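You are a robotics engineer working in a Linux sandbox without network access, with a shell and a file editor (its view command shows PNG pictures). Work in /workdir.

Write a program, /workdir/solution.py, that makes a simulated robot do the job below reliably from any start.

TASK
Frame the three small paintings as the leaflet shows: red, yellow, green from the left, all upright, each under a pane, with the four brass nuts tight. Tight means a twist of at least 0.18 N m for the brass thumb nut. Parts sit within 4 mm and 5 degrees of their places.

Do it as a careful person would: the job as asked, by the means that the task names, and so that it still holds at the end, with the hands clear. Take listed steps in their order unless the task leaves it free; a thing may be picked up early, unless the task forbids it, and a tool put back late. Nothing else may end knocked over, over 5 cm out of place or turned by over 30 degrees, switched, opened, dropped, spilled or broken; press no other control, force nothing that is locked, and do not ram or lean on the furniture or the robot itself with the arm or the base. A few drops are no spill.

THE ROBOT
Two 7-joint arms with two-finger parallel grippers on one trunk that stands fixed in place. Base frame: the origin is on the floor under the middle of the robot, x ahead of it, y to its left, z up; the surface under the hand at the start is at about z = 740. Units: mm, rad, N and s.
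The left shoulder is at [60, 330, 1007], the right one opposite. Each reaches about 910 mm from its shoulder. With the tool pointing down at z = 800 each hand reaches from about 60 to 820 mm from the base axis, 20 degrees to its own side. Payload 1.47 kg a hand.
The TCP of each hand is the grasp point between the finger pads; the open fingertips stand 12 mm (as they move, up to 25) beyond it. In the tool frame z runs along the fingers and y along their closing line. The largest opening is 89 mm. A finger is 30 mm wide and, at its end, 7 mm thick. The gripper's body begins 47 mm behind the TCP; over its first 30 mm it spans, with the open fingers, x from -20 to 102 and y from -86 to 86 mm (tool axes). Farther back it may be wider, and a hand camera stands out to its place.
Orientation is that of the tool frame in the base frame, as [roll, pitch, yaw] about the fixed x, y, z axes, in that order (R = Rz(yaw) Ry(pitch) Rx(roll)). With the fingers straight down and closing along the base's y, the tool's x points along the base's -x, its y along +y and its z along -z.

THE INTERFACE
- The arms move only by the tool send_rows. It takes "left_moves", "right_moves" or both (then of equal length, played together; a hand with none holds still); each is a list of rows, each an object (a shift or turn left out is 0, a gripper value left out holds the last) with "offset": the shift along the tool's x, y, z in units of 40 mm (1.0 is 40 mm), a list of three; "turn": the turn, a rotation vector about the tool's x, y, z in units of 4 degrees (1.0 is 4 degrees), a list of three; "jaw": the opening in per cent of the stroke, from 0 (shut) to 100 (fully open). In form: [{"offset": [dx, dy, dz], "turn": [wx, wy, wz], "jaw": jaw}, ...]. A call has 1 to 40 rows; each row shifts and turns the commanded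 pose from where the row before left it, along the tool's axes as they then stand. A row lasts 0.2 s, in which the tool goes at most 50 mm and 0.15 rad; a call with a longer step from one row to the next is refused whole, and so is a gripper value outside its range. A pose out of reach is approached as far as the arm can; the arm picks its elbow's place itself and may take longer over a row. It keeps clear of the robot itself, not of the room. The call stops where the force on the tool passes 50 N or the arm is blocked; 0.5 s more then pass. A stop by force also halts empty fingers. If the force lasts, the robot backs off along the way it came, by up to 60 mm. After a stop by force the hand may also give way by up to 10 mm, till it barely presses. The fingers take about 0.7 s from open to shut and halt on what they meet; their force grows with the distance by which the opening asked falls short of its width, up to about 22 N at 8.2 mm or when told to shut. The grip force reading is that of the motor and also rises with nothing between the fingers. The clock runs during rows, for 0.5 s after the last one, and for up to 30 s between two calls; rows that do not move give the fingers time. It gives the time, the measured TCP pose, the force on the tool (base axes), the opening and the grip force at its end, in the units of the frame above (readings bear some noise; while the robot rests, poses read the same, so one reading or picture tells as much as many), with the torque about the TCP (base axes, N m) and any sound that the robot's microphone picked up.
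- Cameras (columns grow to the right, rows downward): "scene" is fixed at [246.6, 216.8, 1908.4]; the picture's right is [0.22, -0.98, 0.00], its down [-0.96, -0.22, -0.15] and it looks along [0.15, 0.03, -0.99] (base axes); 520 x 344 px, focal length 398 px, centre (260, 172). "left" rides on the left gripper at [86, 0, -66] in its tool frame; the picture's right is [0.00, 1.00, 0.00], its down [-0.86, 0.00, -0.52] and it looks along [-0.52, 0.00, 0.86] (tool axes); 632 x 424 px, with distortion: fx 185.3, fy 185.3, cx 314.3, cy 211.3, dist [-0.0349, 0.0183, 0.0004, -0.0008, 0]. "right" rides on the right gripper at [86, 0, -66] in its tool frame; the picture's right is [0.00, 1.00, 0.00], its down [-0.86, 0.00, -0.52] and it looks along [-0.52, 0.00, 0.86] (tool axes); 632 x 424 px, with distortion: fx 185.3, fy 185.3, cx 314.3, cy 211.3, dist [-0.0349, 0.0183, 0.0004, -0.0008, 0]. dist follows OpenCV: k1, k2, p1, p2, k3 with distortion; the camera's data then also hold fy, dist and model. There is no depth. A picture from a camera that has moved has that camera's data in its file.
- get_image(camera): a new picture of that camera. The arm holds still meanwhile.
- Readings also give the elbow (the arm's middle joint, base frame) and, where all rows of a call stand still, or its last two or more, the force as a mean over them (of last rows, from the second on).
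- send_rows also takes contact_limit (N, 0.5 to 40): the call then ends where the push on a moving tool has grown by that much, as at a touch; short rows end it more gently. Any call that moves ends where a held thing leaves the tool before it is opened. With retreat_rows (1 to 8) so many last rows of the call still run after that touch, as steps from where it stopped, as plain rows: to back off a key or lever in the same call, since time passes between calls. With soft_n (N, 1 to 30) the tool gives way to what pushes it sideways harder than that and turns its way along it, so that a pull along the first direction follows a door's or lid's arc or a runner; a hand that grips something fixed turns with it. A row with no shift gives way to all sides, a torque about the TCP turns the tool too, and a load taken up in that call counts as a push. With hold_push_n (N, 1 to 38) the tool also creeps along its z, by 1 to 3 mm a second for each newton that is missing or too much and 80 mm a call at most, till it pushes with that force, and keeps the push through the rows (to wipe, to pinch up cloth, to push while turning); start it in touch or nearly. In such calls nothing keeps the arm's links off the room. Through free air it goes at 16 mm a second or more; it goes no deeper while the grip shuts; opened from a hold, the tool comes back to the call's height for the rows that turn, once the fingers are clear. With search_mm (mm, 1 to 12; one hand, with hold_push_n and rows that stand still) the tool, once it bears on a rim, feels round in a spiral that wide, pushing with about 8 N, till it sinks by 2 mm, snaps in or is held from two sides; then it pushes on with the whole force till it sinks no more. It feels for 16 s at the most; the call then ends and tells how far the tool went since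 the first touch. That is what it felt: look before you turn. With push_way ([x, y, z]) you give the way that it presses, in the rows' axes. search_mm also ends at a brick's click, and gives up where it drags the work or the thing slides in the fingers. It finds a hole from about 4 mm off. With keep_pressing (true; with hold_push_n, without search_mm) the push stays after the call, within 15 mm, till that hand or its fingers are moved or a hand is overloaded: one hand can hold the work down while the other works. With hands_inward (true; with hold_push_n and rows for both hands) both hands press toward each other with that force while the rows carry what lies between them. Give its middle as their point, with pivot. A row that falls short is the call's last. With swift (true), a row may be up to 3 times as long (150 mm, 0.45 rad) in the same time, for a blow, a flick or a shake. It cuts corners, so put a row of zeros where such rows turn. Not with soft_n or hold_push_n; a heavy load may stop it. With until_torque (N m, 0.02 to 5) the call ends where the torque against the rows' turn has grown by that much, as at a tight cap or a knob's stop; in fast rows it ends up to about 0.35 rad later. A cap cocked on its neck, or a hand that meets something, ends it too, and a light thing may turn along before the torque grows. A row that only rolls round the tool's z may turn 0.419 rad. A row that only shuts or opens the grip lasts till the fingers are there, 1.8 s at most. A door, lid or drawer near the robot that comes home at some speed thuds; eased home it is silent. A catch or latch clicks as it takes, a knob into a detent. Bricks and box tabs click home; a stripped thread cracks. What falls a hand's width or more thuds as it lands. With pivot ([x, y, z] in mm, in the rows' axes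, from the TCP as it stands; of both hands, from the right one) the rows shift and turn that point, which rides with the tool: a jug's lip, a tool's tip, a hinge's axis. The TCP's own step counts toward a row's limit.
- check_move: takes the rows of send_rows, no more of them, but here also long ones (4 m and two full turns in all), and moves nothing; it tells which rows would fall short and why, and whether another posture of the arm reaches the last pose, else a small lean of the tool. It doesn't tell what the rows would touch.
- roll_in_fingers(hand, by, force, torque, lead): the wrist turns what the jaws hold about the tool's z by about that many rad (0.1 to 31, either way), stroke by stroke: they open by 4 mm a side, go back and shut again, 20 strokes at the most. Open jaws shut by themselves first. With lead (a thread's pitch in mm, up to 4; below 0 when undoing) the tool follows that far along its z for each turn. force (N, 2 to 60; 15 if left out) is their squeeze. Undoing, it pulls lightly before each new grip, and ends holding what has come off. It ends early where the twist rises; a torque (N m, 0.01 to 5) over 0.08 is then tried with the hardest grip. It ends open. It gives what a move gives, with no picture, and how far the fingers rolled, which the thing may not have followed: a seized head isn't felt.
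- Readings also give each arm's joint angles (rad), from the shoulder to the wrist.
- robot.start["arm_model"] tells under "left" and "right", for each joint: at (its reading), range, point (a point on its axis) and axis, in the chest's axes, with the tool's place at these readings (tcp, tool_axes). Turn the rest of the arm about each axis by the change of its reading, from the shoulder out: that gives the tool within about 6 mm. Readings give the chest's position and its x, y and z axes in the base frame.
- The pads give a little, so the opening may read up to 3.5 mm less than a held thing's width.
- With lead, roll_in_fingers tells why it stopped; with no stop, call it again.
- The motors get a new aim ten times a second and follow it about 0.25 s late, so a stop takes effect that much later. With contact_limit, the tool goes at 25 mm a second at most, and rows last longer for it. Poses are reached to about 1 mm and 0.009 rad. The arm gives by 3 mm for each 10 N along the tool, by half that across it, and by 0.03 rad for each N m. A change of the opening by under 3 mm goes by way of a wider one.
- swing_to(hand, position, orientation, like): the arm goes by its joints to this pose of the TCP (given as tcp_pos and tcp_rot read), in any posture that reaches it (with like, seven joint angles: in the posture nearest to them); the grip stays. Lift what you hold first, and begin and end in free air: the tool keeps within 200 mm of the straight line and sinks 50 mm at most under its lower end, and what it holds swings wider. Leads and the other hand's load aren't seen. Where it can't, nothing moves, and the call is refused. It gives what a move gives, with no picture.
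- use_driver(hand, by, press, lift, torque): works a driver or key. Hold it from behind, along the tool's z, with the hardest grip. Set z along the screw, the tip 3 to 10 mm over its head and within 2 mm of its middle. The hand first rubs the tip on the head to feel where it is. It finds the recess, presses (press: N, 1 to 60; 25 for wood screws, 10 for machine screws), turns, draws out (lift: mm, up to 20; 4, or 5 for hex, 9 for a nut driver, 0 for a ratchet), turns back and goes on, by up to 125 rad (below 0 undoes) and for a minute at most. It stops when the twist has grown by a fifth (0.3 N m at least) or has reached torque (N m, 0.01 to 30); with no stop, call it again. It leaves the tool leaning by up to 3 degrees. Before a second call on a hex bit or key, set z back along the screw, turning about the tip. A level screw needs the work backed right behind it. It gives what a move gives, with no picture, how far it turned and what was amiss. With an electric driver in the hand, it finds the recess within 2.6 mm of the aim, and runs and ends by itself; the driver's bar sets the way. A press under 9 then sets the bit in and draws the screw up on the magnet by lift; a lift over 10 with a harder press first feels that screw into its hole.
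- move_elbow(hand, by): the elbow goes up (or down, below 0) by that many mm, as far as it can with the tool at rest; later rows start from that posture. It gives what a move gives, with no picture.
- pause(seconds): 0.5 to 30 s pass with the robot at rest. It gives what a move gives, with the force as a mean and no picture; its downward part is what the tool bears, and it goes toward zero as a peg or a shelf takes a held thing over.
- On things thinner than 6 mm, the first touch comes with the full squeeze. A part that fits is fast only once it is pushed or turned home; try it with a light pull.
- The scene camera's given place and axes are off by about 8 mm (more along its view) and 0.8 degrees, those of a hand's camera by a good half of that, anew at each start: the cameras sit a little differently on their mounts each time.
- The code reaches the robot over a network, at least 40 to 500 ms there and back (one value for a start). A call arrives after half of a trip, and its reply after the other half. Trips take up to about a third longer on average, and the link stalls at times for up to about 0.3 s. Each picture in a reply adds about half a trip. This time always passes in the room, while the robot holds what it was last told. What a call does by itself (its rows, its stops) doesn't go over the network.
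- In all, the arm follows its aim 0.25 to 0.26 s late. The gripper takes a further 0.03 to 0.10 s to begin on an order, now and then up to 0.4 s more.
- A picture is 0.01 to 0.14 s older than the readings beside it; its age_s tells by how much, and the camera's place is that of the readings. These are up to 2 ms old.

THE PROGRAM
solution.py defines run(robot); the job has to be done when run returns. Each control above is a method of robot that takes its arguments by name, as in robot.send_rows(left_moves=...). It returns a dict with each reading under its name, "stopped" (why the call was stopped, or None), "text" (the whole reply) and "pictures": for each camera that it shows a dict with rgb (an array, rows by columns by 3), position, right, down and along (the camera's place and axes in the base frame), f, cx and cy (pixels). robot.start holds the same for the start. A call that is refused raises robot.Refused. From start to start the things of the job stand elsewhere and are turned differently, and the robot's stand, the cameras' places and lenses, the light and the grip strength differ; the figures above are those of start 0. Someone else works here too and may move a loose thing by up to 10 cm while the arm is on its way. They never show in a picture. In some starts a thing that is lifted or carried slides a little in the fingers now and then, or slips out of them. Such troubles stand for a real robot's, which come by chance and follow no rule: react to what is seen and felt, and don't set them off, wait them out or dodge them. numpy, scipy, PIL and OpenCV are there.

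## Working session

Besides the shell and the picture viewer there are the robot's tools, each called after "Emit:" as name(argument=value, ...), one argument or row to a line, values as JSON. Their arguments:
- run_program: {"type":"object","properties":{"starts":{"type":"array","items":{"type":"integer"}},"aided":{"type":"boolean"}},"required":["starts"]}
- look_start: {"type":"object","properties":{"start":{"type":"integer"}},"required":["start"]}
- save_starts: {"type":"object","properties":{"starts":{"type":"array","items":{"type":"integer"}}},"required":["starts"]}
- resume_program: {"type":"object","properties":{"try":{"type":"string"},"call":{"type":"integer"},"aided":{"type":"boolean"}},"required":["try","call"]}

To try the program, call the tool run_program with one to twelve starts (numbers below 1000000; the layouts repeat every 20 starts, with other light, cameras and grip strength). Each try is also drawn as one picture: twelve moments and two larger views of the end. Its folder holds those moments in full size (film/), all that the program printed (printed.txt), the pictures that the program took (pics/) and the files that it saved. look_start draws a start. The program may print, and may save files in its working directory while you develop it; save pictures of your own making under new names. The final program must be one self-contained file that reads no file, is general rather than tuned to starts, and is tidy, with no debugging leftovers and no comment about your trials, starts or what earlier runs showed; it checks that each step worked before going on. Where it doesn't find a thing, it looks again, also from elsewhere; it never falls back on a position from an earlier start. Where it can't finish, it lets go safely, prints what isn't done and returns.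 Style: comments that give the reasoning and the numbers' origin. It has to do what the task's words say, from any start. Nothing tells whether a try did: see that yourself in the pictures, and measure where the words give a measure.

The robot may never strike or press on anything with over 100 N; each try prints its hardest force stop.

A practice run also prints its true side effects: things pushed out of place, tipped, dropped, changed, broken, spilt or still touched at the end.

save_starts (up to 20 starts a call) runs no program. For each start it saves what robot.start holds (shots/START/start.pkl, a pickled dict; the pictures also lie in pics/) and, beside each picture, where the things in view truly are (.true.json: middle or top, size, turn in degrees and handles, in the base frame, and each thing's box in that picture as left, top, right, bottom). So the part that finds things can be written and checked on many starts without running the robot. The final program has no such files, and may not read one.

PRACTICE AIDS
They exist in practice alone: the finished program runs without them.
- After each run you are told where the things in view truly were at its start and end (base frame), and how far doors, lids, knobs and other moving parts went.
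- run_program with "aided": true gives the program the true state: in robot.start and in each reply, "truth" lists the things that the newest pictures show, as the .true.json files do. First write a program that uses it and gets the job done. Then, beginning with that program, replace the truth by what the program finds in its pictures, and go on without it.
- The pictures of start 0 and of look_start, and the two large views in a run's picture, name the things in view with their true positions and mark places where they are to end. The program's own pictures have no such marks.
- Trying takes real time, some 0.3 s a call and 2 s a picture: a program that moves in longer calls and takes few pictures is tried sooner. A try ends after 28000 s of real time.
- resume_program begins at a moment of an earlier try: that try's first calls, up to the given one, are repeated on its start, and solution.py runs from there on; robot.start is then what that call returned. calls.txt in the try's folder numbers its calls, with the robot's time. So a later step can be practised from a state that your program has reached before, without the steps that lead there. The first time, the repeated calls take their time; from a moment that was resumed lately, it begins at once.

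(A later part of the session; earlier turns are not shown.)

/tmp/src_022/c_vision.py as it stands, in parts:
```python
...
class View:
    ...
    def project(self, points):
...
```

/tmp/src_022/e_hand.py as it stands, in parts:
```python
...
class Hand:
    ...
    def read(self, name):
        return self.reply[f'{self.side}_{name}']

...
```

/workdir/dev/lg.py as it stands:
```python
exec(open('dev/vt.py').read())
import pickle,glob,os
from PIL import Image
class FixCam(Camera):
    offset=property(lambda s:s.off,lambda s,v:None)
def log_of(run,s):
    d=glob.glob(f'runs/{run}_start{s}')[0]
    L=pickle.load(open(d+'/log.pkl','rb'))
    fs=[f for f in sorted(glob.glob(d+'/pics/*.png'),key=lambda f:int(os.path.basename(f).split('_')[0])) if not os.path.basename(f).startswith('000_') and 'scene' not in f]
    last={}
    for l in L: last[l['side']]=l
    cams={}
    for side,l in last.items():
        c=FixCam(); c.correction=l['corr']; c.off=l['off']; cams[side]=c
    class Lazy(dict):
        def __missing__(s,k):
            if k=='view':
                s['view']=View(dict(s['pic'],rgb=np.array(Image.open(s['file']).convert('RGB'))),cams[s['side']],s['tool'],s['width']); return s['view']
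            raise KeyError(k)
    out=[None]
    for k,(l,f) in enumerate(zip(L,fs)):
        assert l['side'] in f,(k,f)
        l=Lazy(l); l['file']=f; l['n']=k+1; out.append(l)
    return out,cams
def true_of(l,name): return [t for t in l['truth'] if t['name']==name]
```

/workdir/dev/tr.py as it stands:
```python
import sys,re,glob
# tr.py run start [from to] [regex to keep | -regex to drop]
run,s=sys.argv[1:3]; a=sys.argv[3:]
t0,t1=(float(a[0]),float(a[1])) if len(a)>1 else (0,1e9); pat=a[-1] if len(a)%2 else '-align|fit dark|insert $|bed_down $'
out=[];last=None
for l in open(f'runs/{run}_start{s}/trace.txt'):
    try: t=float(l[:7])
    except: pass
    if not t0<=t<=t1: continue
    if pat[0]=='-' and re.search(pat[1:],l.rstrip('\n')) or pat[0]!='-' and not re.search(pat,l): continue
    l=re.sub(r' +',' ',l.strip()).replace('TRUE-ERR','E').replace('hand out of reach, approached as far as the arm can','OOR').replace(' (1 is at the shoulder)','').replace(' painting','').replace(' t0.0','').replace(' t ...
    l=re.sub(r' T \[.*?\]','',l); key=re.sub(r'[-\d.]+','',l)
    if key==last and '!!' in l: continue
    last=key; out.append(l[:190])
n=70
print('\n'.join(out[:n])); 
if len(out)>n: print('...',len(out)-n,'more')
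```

```bash
cd /workdir && python dev/tr.py 022 35 250 1000 '-align|fit dark|insert $|bed_down $|untwist|jaw|feel|measure.*sup 0.[0-3]' | cut -c1-170 | head -70
```

```text
255.4 set_down (634.7 12.1 754.0 y-90.3)
269.6 inspect left yellow (634.2 11.4 754.2 y-90.1 t0.3)
281.9 measure # [24, 25] (633.2 11.2 754.0 y-90.3 t0.3) sup 1.00 n 144 E [0.2 0.3 0. ] yaw -0.3
281.9 pick left cost 0.0 grip (0.0 0.0 24.8 y-90.0) goal (571.5 239.8 753.9 y-91.7) seat j 52
286.6 fit print # [26] sup 1.00 n 72 moved [-0.2 0.46 0.09] [ 0.19 -0.01 0.01]
303.1 held # 27 sup 1.00 n 48 moved [ 0.25 0.15 -0.17] [-0.23 -0.04 0.28]
303.1 track_frame -> True (571.9 239.6 739.9 y-91.7) E [-0.1 -0.4 -0.1] yaw -0.7
303.1 sight -> (524.0 242.5 808.6 y-92.0 t0.2) E [ 0. -0.5 0.6] yaw 0.0 elbow [166.1, 315.6, 1286.3]
327.6 touch -> 19.5
327.6 fill ===== pane [82. 0. 20.]
327.6 inspect right pane (744.0 -164.0 747.0 y-90.0)
340.0 measure # [28, 29] (739.4 -161.9 753.7 y-90.0 t0.5) sup 0.77 n 85 E [-0.7 0.1 -0.3] yaw 0.0
340.0 pick right cost 0.6 grip (0.0 -20.0 22.8 y-90.0) goal (569.5 157.6 759.9 y-91.7) seat j 52
344.8 fit teal # [30] sup 1.00 n 64 moved [-0.02 0.17 -0.24] [-0.33 -0.06 -0.23]
360.1 held # 31 sup 0.98 n 40 moved [ 0.53 0.22 -0.02] [-0.3 -0.09 0.36]
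360.1 track_frame -> True (571.9 240.4 739.9 y-91.5) E [-0.1 0.4 -0.1] yaw -0.5
360.1 sight -> (527.1 160.1 809.3 y-92.3 t0.2) E [-0.9 0.1 -0.7] yaw -0.3 elbow [248.9, -166.1, 1168.8]
385.3 touch -> 23.6
385.3 fill ===== pane [-82. 0. 20.]
385.3 inspect right pane (744.0 -78.0 747.0 y89.2)
400.0 measure # [32, 33] (739.3 -74.9 753.6 y90.0 t0.6) sup 0.78 n 78 E [-0.7 0.1 -0.5] yaw -0.0
400.0 pick right cost 14.6 grip (0.0 20.0 22.8 y90.0) goal (633.7 11.4 754.1 y89.7) RELAY j 52
410.5 fit teal # [34] sup 1.00 n 74 moved [ 0.02 -0.08 -0.14] [ 0.33 0.23 -0.09]
423.5 set_down (633.7 11.4 754.1 y89.7)
436.0 inspect left pane (634.1 12.0 753.6 y89.3 t0.3)
448.4 measure # [35, 36] (634.0 11.7 754.0 y89.0 t0.4) sup 0.96 n 119 E [-1. -0.3 0. ] yaw 0.0
448.4 pick left cost 0.0 grip (0.0 0.0 22.8 y90.0) goal (574.1 322.3 759.9 y88.5) seat j 52
452.9 fit teal # [37] sup 1.00 n 73 moved [ 0.39 -0.27 -0.18] [ 0.42 0.04 -0.19]
469.3 held # 38 sup 0.95 n 42 moved [-0.11 0.05 0.42] [-0.22 0.17 -0.34]
469.3 track_frame -> True (571.6 239.8 739.9 y-91.7) E [-0.4 -0.2 -0.1] yaw -0.7
469.3 sight -> (529.7 322.5 811.6 y89.1 t0.3) E [-0.3 0.5 -0.4] yaw 0.1 elbow [168.2, 337.3, 1282.7]
497.1 touch -> 23.5
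497.1 fill ===== pane [ 0. 0. 20.]
497.1 inspect left pane (744.0 10.0 747.0 y89.2)
508.6 measure # [39, 40] (739.7 12.0 753.5 y89.8 t0.3) sup 0.88 n 103 E [-0.3 0. -0.5] yaw -0.2
508.6 pick left cost 17.9 grip (0.0 14.0 22.4 y90.0 t10.0) goal (633.7 11.4 754.1 y89.7) RELAY j 52
514.9 fit teal # [41] sup 1.00 n 61 moved [ 0.11 0.38 -0.21] [ 0.15 -0.06 -0.02]
529.3 set_down (633.7 11.4 754.1 y89.7)
531.0 INJECT DROP row 0
533.9 TROUBLE the pane slipped out of the left hand
533.9 fill ===== pane [ 0. 0. 20.]
533.9 inspect left pane (633.0 13.0 748.0 y89.5)
539.8 measure* # [42, 43] (725.0 4.5 753.5 y85.1 t0.3) sup 0.98 n 47 E [ 3. -0.5 -0.5] yaw 0.1
560.7 measure* # [44, 45] (720.7 5.1 753.6 y85.2 t0.1) sup 0.87 n 91 E [-1.3 0.1 -0.4] yaw 0.2
560.7 measure* # [44, 45] (720.7 5.1 753.6 y85.2 t0.1) sup 0.87 n 91 E [-1.3 0.1 -0.4] yaw 0.2
560.7 measure* # [44, 45] (704.0 39.0 737.4 y27.2 t64.7) sup 0.66 n 67 E [-17.9 35.8 -17.8] yaw -57.8
560.7 measure* # [44, 45] (720.7 5.1 753.6 y85.2 t0.1) sup 0.87 n 91 E [-1.3 0.1 -0.4] yaw 0.2
560.7 pick left cost 17.0 grip (0.0 4.0 22.4 y90.0 t10.0) goal (633.7 11.4 754.1 y89.7) RELAY j 52
582.3 fit teal # [46] sup 1.00 n 69 moved [ 0.37 -0.34 -0.15] [ 0.28 0.1 -0.11]
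594.1 set_down (633.7 11.4 754.1 y89.7)
606.3 inspect left pane (633.2 11.7 753.7 y90.0 t0.2)
612.3 measure # [47, 48] (633.4 11.4 753.8 y89.5 t0.2) sup 0.96 n 104 E [-0.6 0.4 -0.2] yaw -0.5
612.3 pick left cost 0.0 grip (0.0 0.0 22.8 y90.0) goal (571.6 239.8 759.9 y88.3) seat j 52
617.0 fit teal # [49] sup 0.99 n 72 moved [ 0.03 0.02 -0.11] [0.39 0.04 0.02]
630.3 INJECT DROP row 3
634.1 TROUBLE the pane slipped out of the left hand
634.1 fill ===== pane [ 0. 0. 20.]
634.1 inspect left pane (525.3 243.1 748.0 y88.4)
643.5 measure* # [50, 51] (571.0 240.6 755.3 y-92.8 t3.8) sup 0.75 n 86 E [ -4.1 -81.3 -4.7] yaw 0.2
643.5 measure* # [50, 51] (567.4 288.3 768.0 y85.1 t74.3) sup 0.66 n 57 E [ -9.2 -34.8 6.5] yaw -1.9
643.5 measure* # [50, 51] (589.6 301.2 743.3 y87.8 t49.3) sup 0.71 n 52 E [ 14.4 -22.3 -17.4] yaw 0.8
665.0 measure* # [52, 53] (567.5 150.8 764.9 y88.1 t0.4) sup 1.00 n 69 E [-0.5 -0.2 -0.1] yaw -0.9
665.0 measure* # [52, 53] (554.5 128.6 742.3 y86.7 t10.5) sup 0.94 n 51 E [-13.5 -22.1 -22.7] yaw -2.3
665.0 measure* # [52, 53] (573.7 190.5 786.4 y-2.8 t3.0) sup 0.59 n 37 E [ 3.7 32.6 26.4] yaw 88.2
665.0 measure* # [52, 53] (570.0 240.3 756.3 y-92.0 t3.7) sup 0.72 n 78 E [ -5. -81.6 -3.7] yaw 1.0
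683.8 measure* # [54, 55] (573.9 238.3 758.9 y88.6 t3.0) sup 0.68 n 67 E [ 3.9 80.4 -1.1] yaw -0.4
683.8 measure* # [54, 55] (563.8 148.5 757.7 y90.5 t12.6) sup 0.55 n 37 E [-4.4 -2.1 -7.4] yaw 1.5
683.8 measure* # [54, 55] (553.9 261.5 741.9 y9.0 t22.9) sup 0.49 n 41 E [-20.9 -59.7 -18.2] yaw -78.0
683.8 measure* # [54, 55] (567.8 151.2 766.1 y89.6 t2.3) sup 0.85 n 33 E [-0.3 0.3 1.1] yaw 0.6
683.8 inspect -> NOT FOUND
```

```bash
cd /workdir && python dev/tr.py 022 36 1100 1500 '-align|fit dark|insert $|bed_down $|untwist|jaw|feel|roll|measure.*sup 0.[0-2]' | cut -c1-170 | head -70
```

```text
1125.0 fit brass # [75] sup 0.00 n 0 moved [0. 0. 0.] [ 0. -0. -0.]
1125.0 TROUBLE the nut has moved
1125.0 fill ===== nut [-133. 60. 42.]
1125.0 inspect right nut (487.1 31.1 747.4 y5.1 t50.5)
1136.7 measure* # [76, 77] (485.2 32.1 752.5 y1.2 t81.3) sup 0.69 n 24 E [-0.6 0.6 1.5] yaw 0.0 tilt 51
1136.7 measure* # [76, 77] (487.7 31.5 748.3 y-4.0 t51.8) sup 0.54 n 35 E [0.1 0.5 0.6] yaw 0.0 tilt 51
1136.7 measure* # [76, 77] (487.8 31.4 747.8 y7.6 t50.8) sup 0.56 n 36 E [-0.1 0.4 0.2] yaw 0.0 tilt 51
1136.7 inspect -> NOT FOUND
1136.7 search nut
1167.0 inspect left nut (493.1 25.1 748.0 y0.0)
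1177.6 measure* # [79, 80] (487.7 31.7 747.3 y3.2 t52.4) sup 0.86 n 86 E [-0.2 0.5 -0.4] yaw 0.0 tilt 51
1177.6 measure* # [79, 80] (487.3 28.4 755.4 y4.6 t80.2) sup 0.47 n 40 E [ 1.1 -3.4 4.6] yaw 0.0 tilt 51
1177.6 measure* # [79, 80] (481.6 27.3 764.2 y-5.2 t54.2) sup 0.30 n 30 E [-6.1 -3.8 16.3] yaw 0.0 tilt 51
1177.6 measure* # [79, 80] (487.5 31.4 747.3 y-0.1 t51.2) sup 0.88 n 87 E [-0.3 0.4 -0.4] yaw 0.0 tilt 51
1177.6 TROUBLE a nut was not where it had been
1177.6 fill ===== nut [-133. 60. 42.]
1177.6 inspect right nut (487.5 31.4 747.3 y-0.1 t51.2)
1222.6 measure* # [81, 82] (485.1 32.4 753.5 y11.3 t79.6) sup 0.62 n 20 E [-0.7 1. 2.7] yaw 0.0 tilt 51
1222.6 measure* # [81, 82] (484.1 33.0 760.9 y19.1 t86.8) sup 0.39 n 15 E [-3.5 0.4 9.3] yaw 0.0 tilt 51
1222.6 measure* # [81, 82] (623.6 -24.1 806.3 y-35.0 t135.3) sup 0.37 n 19 E [128.7 -50.6 49.3] yaw 0.0 tilt 51
1222.6 measure* # [81, 82] (487.3 31.6 748.5 y6.7 t82.4) sup 0.62 n 20 E [ 1.6 0.2 -2.5] yaw 0.0 tilt 51
1222.6 inspect -> NOT FOUND
1222.6 search nut
1257.7 inspect left nut (493.5 25.4 748.0 y0.0)
1268.2 measure* # [84, 85] (487.6 31.3 747.5 y-13.6 t50.9) sup 0.89 n 87 E [-0.2 0.4 -0.1] yaw 0.0 tilt 51
1268.2 measure* # [84, 85] (487.6 28.5 756.3 y-1.0 t82.0) sup 0.41 n 35 E [ 1.3 -3.4 5.3] yaw 0.0 tilt 51
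1268.2 measure* # [84, 85] (487.5 31.3 747.6 y-4.4 t51.0) sup 0.89 n 86 E [-0.3 0.3 -0. ] yaw 0.0 tilt 51
1268.2 TROUBLE a nut was not where it had been
1268.2 fill ===== nut [-133. 60. 42.]
1268.2 inspect right nut (487.6 31.3 747.5 y-13.6 t50.9)
1311.8 measure* # [86, 87] (484.0 33.1 754.3 y14.2 t89.7) sup 0.47 n 19 E [-1.7 1.6 2.3] yaw 0.0 tilt 51
1311.8 measure* # [86, 87] (486.9 31.8 753.5 y-1.8 t82.4) sup 0.49 n 17 E [-0.3 -0.5 2.4] yaw 0.0 tilt 51
1311.8 inspect -> NOT FOUND
1311.8 search nut
1340.9 inspect left nut (493.6 25.3 748.0 y0.0)
1351.4 measure* # [89, 90] (487.4 31.4 747.7 y1.4 t51.1) sup 0.90 n 87 E [-0.4 0.4 0.1] yaw 0.0 tilt 51
1351.4 measure* # [89, 90] (495.9 16.1 755.3 y9.2 t93.1) sup 0.48 n 41 E [ 2. -4.1 2.9] yaw 0.0 tilt 51
1351.4 measure* # [89, 90] (487.4 31.3 747.7 y5.9 t51.0) sup 0.90 n 89 E [-0.4 0.3 0.1] yaw 0.0 tilt 51
1351.4 TROUBLE a nut was not where it had been
1351.4 fill ===== nut [-133. 60. 42.]
1351.4 inspect right nut (487.4 31.3 747.7 y5.9 t51.0)
1395.0 measure* # [91, 92] (484.1 33.4 753.7 y11.8 t86.4) sup 0.57 n 20 E [-1.5 2. 2.1] yaw 0.0 tilt 51
1395.0 inspect -> NOT FOUND
1395.0 search nut
1427.5 inspect left nut (493.4 25.3 748.0 y0.0)
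1438.0 measure* # [94, 95] (487.4 31.3 747.9 y-9.3 t51.8) sup 0.86 n 85 E [-0.4 0.3 0.3] yaw 0.0 tilt 51
1438.0 measure* # [94, 95] (494.4 28.0 761.6 y15.0 t54.0) sup 0.37 n 38 E [ 5.9 -3.4 13.7] yaw 0.0 tilt 51
1438.0 measure* # [94, 95] (487.6 31.6 748.0 y11.0 t53.0) sup 0.83 n 84 E [-0.3 0.4 0.2] yaw 0.0 tilt 51
1438.0 TROUBLE a nut was not where it had been
1438.0 fill ===== nut [-133. 60. 42.]
1438.0 inspect right nut (487.4 31.3 747.9 y-9.3 t51.8)
1483.5 measure* # [96, 97] (487.8 31.4 748.0 y-0.2 t50.7) sup 0.55 n 35 E [-0.1 0.4 0.4] yaw 0.0 tilt 51
1483.5 measure* # [96, 97] (488.0 31.5 748.2 y-7.9 t51.3) sup 0.55 n 36 E [0. 0.4 0.6] yaw 0.0 tilt 51
1483.5 measure* # [96, 97] (486.0 32.2 754.5 y-2.8 t86.3) sup 0.49 n 17 E [-0.7 0.1 3. ] yaw 0.0 tilt 51
1483.5 inspect -> NOT FOUND
1483.5 search nut
```

```bash
cd /workdir && python dev/tr.py 022 35 683 3100 'TROUBLE|pick|touch|search|sup (0.[789]|1)|feel|jaw' | cut -c1-150 | head -70
```

```text
683.8 measure* # [54, 55] (567.8 151.2 766.1 y89.6 t2.3) sup 0.85 n 33 E [-0.3 0.3 1.1] yaw 0.6
683.8 search pane
868.1 measure* # [77, 78] (574.1 238.3 759.0 y-91.2 t3.3) sup 0.72 n 71 E [ 4.1 80.4 -1. ] yaw -0.2
868.1 measure* # [77, 78] (566.1 147.4 766.6 y87.5 t14.9) sup 1.00 n 28 E [-1.9 -4.1 1.5] yaw -1.5
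868.1 measure* # [77, 78] (570.3 153.0 769.2 y88.8 t0.7) sup 0.81 n 35 E [2.2 2. 4.2] yaw -0.2
887.0 measure* # [79, 80] (570.2 240.4 755.9 y-91.9 t4.5) sup 0.74 n 87 E [ -4.8 -81.4 -4.1] yaw 1.1
887.0 measure* # [79, 80] (566.9 150.7 764.6 y88.6 t0.3) sup 0.98 n 87 E [-1.1 -0.2 -0.4] yaw -0.4
887.0 measure* # [79, 80] (567.8 150.7 764.6 y88.2 t0.4) sup 1.00 n 69 E [-0.2 -0.3 -0.4] yaw -0.8
887.0 measure* # [79, 80] (570.2 240.4 755.9 y-91.9 t4.5) sup 0.74 n 88 E [ -4.8 -81.4 -4.1] yaw 1.1
906.2 measure* # [81, 82] (568.7 150.8 764.6 y88.1 t1.9) sup 0.93 n 38 E [ 0.8 -0.1 -0.4] yaw -0.9
906.2 measure* # [81, 82] (572.8 154.3 771.3 y88.5 t2.4) sup 1.00 n 38 E [4.8 3.4 6.3] yaw -0.5
925.1 measure* # [83, 84] (573.6 238.0 758.6 y-91.6 t2.4) sup 0.73 n 74 E [ 3.6 80.1 -1.4] yaw -0.6
925.1 measure* # [83, 84] (569.7 150.9 765.3 y87.5 t2.6) sup 1.00 n 39 E [ 1.8 -0.1 0.3] yaw -1.5
925.1 measure* # [83, 84] (557.4 137.6 742.7 y81.9 t15.0) sup 0.88 n 28 E [-10.3 -13.8 -22.3] yaw -7.1
925.1 measure* # [83, 84] (555.1 136.4 738.8 y82.3 t13.1) sup 0.85 n 28 E [-12.5 -14.9 -26.3] yaw -6.7
946.2 measure* # [85, 86] (567.5 150.6 764.8 y88.3 t0.2) sup 1.00 n 69 E [-0.4 -0.4 -0.2] yaw -0.7
946.2 measure* # [85, 86] (570.3 240.3 756.3 y88.2 t4.4) sup 0.82 n 94 E [ -4.7 -81.6 -3.7] yaw 1.2
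946.2 measure* # [85, 86] (567.5 150.5 764.8 y88.3 t0.3) sup 1.00 n 69 E [-0.5 -0.5 -0.2] yaw -0.7
946.2 measure* # [85, 86] (570.3 240.3 756.3 y-91.8 t4.4) sup 0.82 n 94 E [ -4.7 -81.6 -3.7] yaw 1.2
946.2 TROUBLE a pane was not where it had been
966.9 measure* # [87, 88] (570.0 240.6 756.1 y-91.8 t4.2) sup 0.77 n 93 E [ -5. -81.3 -3.9] yaw 1.2
966.9 measure* # [87, 88] (567.3 150.6 764.3 y88.4 t0.3) sup 1.00 n 68 E [-0.7 -0.4 -0.7] yaw -0.6
966.9 measure* # [87, 88] (567.3 150.5 764.3 y88.3 t0.3) sup 1.00 n 68 E [-0.7 -0.5 -0.7] yaw -0.7
966.9 measure* # [87, 88] (570.0 240.6 756.2 y88.2 t4.2) sup 0.77 n 93 E [ -5. -81.3 -3.9] yaw 1.2
990.7 feel -> left 2.3 of 19.0 tips 759.6 part F [0.8, 0.7, 0.7] stop
990.7 touch -> 19.7
998.2 measure* # [89, 90] (570.2 240.3 756.2 y88.3 t4.2) sup 0.79 n 89 E [ -4.8 -81.5 -3.8] yaw 1.3
998.2 measure* # [89, 90] (567.8 150.8 764.9 y88.3 t0.2) sup 1.00 n 69 E [-0.2 -0.2 -0.1] yaw -0.7
998.2 measure* # [89, 90] (567.7 150.7 764.8 y88.4 t0.1) sup 1.00 n 69 E [-0.3 -0.3 -0.2] yaw -0.6
998.2 measure* # [89, 90] (570.2 240.3 756.2 y-91.7 t4.2) sup 0.79 n 89 E [ -4.8 -81.5 -3.8] yaw 1.3
1021.4 feel -> left 2.1 of 19.0 tips 759.4 part F [-0.5, 0.0, 0.8] stop
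1021.4 touch -> 19.5
1028.8 measure* # [91, 92] (567.7 150.9 764.7 y88.2 t0.4) sup 1.00 n 69 E [-0.3 -0.1 -0.3] yaw -0.8
1028.8 measure* # [91, 92] (570.0 238.7 756.1 y-91.9 t4.0) sup 0.71 n 80 E [-0.1 80.5 -3.9] yaw -0.9
1028.8 measure* # [91, 92] (554.7 129.1 742.8 y87.5 t9.9) sup 0.94 n 47 E [-13.2 -21.6 -22.3] yaw -1.5
1028.8 measure* # [91, 92] (570.0 238.7 756.1 y88.1 t4.0) sup 0.71 n 80 E [-0.1 80.5 -3.9] yaw -0.9
1048.8 measure* # [93, 94] (571.7 154.1 771.5 y89.0 t1.0) sup 0.86 n 42 E [3.6 3.1 6.5] yaw 0.0
1068.9 measure* # [95, 96] (567.5 150.7 764.9 y88.4 t0.2) sup 1.00 n 69 E [-0.5 -0.3 -0.1] yaw -0.6
1068.9 measure* # [95, 96] (567.3 150.6 764.9 y88.4 t0.2) sup 1.00 n 69 E [-0.7 -0.4 -0.1] yaw -0.6
1068.9 measure* # [95, 96] (569.8 238.5 756.2 y88.1 t4.1) sup 0.71 n 80 E [-0.2 80.4 -3.8] yaw -0.9
1068.9 search pane
1195.1 measure* # [112, 113] (567.6 150.7 764.8 y88.3 t0.2) sup 1.00 n 69 E [-0.3 -0.3 -0.2] yaw -0.7
1195.1 measure* # [112, 113] (567.5 150.7 764.8 y88.4 t0.1) sup 1.00 n 69 E [-0.5 -0.3 -0.2] yaw -0.6
1214.2 measure* # [114, 115] (560.2 140.8 749.3 y84.7 t9.3) sup 0.93 n 27 E [ -7.6 -10.5 -15.8] yaw -4.3
1214.2 measure* # [114, 115] (568.5 150.9 764.4 y88.2 t2.4) sup 0.88 n 37 E [ 0.5 0. -0.6] yaw -0.8
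1237.7 measure* # [116, 117] (567.6 150.5 764.6 y88.2 t0.4) sup 1.00 n 69 E [-0.4 -0.5 -0.4] yaw -0.8
1237.7 measure* # [116, 117] (556.7 131.6 744.8 y86.9 t9.3) sup 0.94 n 50 E [-11.2 -19.1 -20.2] yaw -2.1
1237.7 measure* # [116, 117] (569.8 238.5 756.1 y88.1 t3.9) sup 0.71 n 82 E [-0.2 80.4 -3.9] yaw -0.9
1237.7 measure* # [116, 117] (569.8 238.5 756.1 y88.1 t3.9) sup 0.71 n 82 E [-0.2 80.4 -3.9] yaw -0.9
1257.0 measure* # [118, 119] (567.6 149.5 758.8 y88.5 t13.6) sup 1.00 n 43 E [-0.4 -1.1 -6.2] yaw -0.5
1278.0 measure* # [120, 121] (567.6 150.4 764.5 y88.1 t0.5) sup 1.00 n 69 E [-0.3 -0.6 -0.5] yaw -0.9
1278.0 measure* # [120, 121] (569.7 238.5 755.8 y88.0 t3.9) sup 0.79 n 86 E [-0.3 80.4 -4.2] yaw -1.0
1278.0 measure* # [120, 121] (567.6 150.4 764.5 y88.2 t0.4) sup 1.00 n 69 E [-0.4 -0.6 -0.5] yaw -0.8
1278.0 measure* # [120, 121] (569.7 238.5 755.8 y-92.0 t3.9) sup 0.79 n 86 E [-0.3 80.4 -4.2] yaw -1.0
1297.9 measure* # [122, 123] (572.1 154.3 771.1 y88.8 t2.2) sup 0.97 n 34 E [4. 3.4 6.1] yaw -0.2
1318.5 measure* # [124, 125] (573.1 238.3 758.8 y-91.4 t3.1) sup 0.75 n 74 E [ 3.1 80.4 -1.2] yaw -0.4
1318.5 measure* # [124, 125] (569.1 152.0 766.6 y88.4 t1.4) sup 1.00 n 24 E [1.1 1. 1.6] yaw -0.6
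1338.0 measure* # [126, 127] (569.9 240.3 755.9 y-92.0 t4.4) sup 0.75 n 92 E [ -5.2 -81.6 -4.1] yaw 1.0
1338.0 measure* # [126, 127] (567.3 150.6 764.5 y88.4 t0.3) sup 1.00 n 69 E [-0.7 -0.4 -0.5] yaw -0.6
1338.0 measure* # [126, 127] (556.2 131.5 744.7 y87.1 t9.2) sup 0.94 n 48 E [-11.8 -19.2 -20.3] yaw -1.9
1338.0 measure* # [126, 127] (569.9 240.3 755.9 y-91.9 t4.3) sup 0.72 n 88 E [ -5.1 -81.6 -4.1] yaw 1.1
1338.0 TROUBLE a pane was not where it had been
1359.5 measure* # [128, 129] (570.0 240.3 755.8 y-91.8 t4.1) sup 0.77 n 86 E [ -5. -81.6 -4.2] yaw 1.2
1359.5 measure* # [128, 129] (567.7 150.4 764.3 y88.3 t0.3) sup 1.00 n 68 E [-0.3 -0.5 -0.7] yaw -0.7
1359.5 measure* # [128, 129] (567.6 150.4 764.2 y88.3 t0.3) sup 1.00 n 68 E [-0.4 -0.6 -0.8] yaw -0.7
1359.5 measure* # [128, 129] (570.0 240.3 755.8 y-91.8 t4.0) sup 0.77 n 86 E [ -5. -81.6 -4.2] yaw 1.2
1378.4 measure* # [130, 131] (573.3 238.3 758.6 y88.7 t3.0) sup 0.78 n 77 E [ 3.3 80.4 -1.4] yaw -0.3
1378.4 measure* # [130, 131] (571.8 154.0 771.8 y89.0 t1.2) sup 0.91 n 42 E [3.8 3. 6.8] yaw 0.0
1398.3 measure* # [132, 133] (567.2 150.5 764.7 y88.3 t0.3) sup 1.00 n 69 E [-0.8 -0.5 -0.3] yaw -0.7
1398.3 measure* # [132, 133] (567.0 150.4 764.6 y88.4 t0.3) sup 1.00 n 69 E [-1. -0.5 -0.4] yaw -0.6
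```

```bash
cd /workdir && cat > /tmp/a.py <<'E'
exec(open('dev/off.py').read())
L,cams=log_of('022',35)
ims=[]
for n in (50,51,52,53,54,55):
    v=L[n]['view']; p=v.project(np.array([[569,175,765.]]))[0]; im=np.array(Image.open(L[n]['file']).convert('RGB'))
    t=cv2.getRectSubPix(im,(210,200),tuple(map(float,np.clip(p,(105,100),(527,324))))); ims.append(cv2.resize(t,None,fx=2,fy=2,interpolation=cv2.INTER_CUBIC))
Image.fromarray(np.vstack([np.hstack(ims[:3]),np.hstack(ims[3:])])).save('view/t.png')
E
python /tmp/a.py
```

```text
(no output)
```

View /workdir/view/t.png

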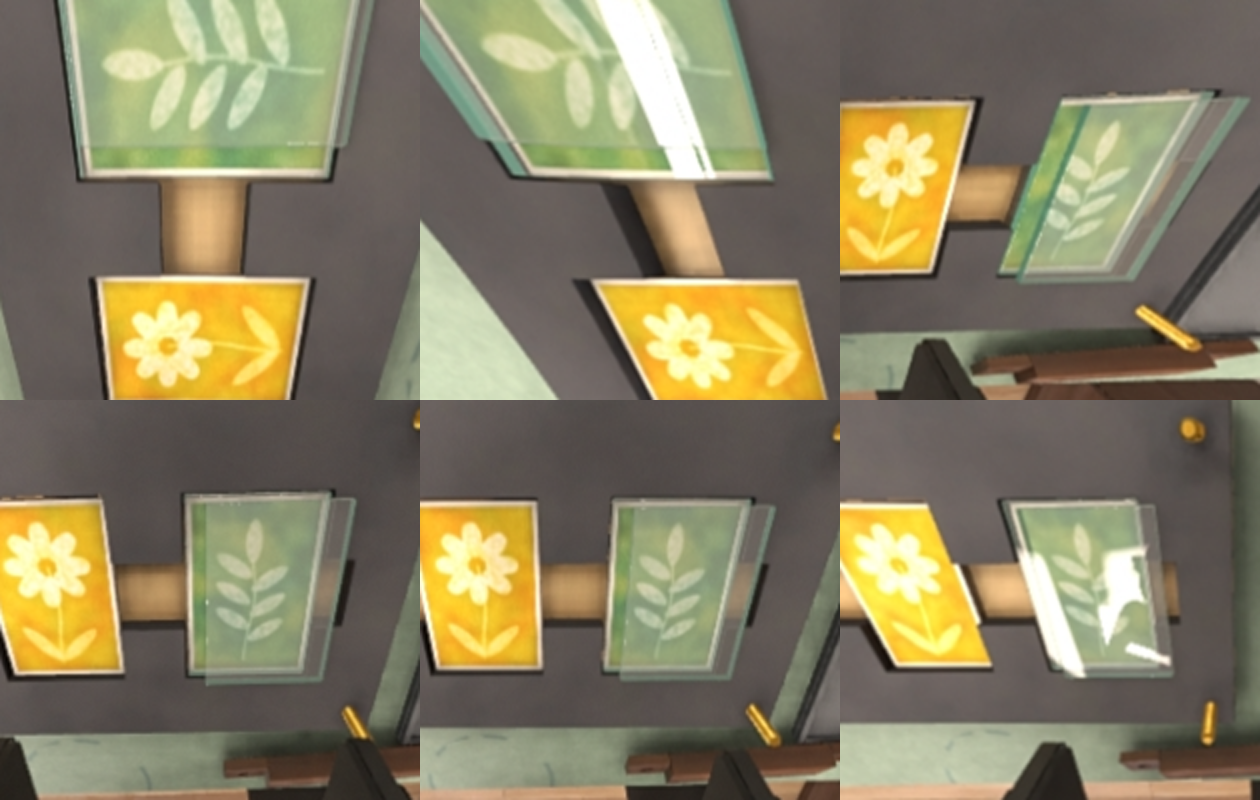

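```bash
cd /workdir && ls src dev && wc -l src/*
```

```text
dev:
armlib.py
build.py
cal0.pkl
cam0.py
col.py
collect.py
data.py
ed.py
exp10.py
exp15.py
exp9.py
geo1.py
geo2.py
geo3.py
geo4.py
hook.py
lay.py
lg.py
mock.py
n1.py
n2.py
n3.py
nuts.py
o1.py
o2.py
o3.py
off.py
slips.py
t1.py
t2.py
t3.py
t4.py
t5.py
t6.py
t7.py
t8.py
t9.py
tile.py
torture.py
tr.py
u1.py
u2.py
u3.py
u4.py
u5.py
u6.py
u7.py
u8.py
v1.py
v2.py
v3.py
v4.py
vt.py
w1.py

src:
a_geo.py
b_shapes.py
c_vision.py
d_search.py
e_hand.py
f_room.py
g_scout.py
h_job.py
   108 src/a_geo.py
   194 src/b_shapes.py
   237 src/c_vision.py
   138 src/d_search.py
   208 src/e_hand.py
   353 src/f_room.py
   392 src/g_scout.py
   368 src/h_job.py
  1998 total
```

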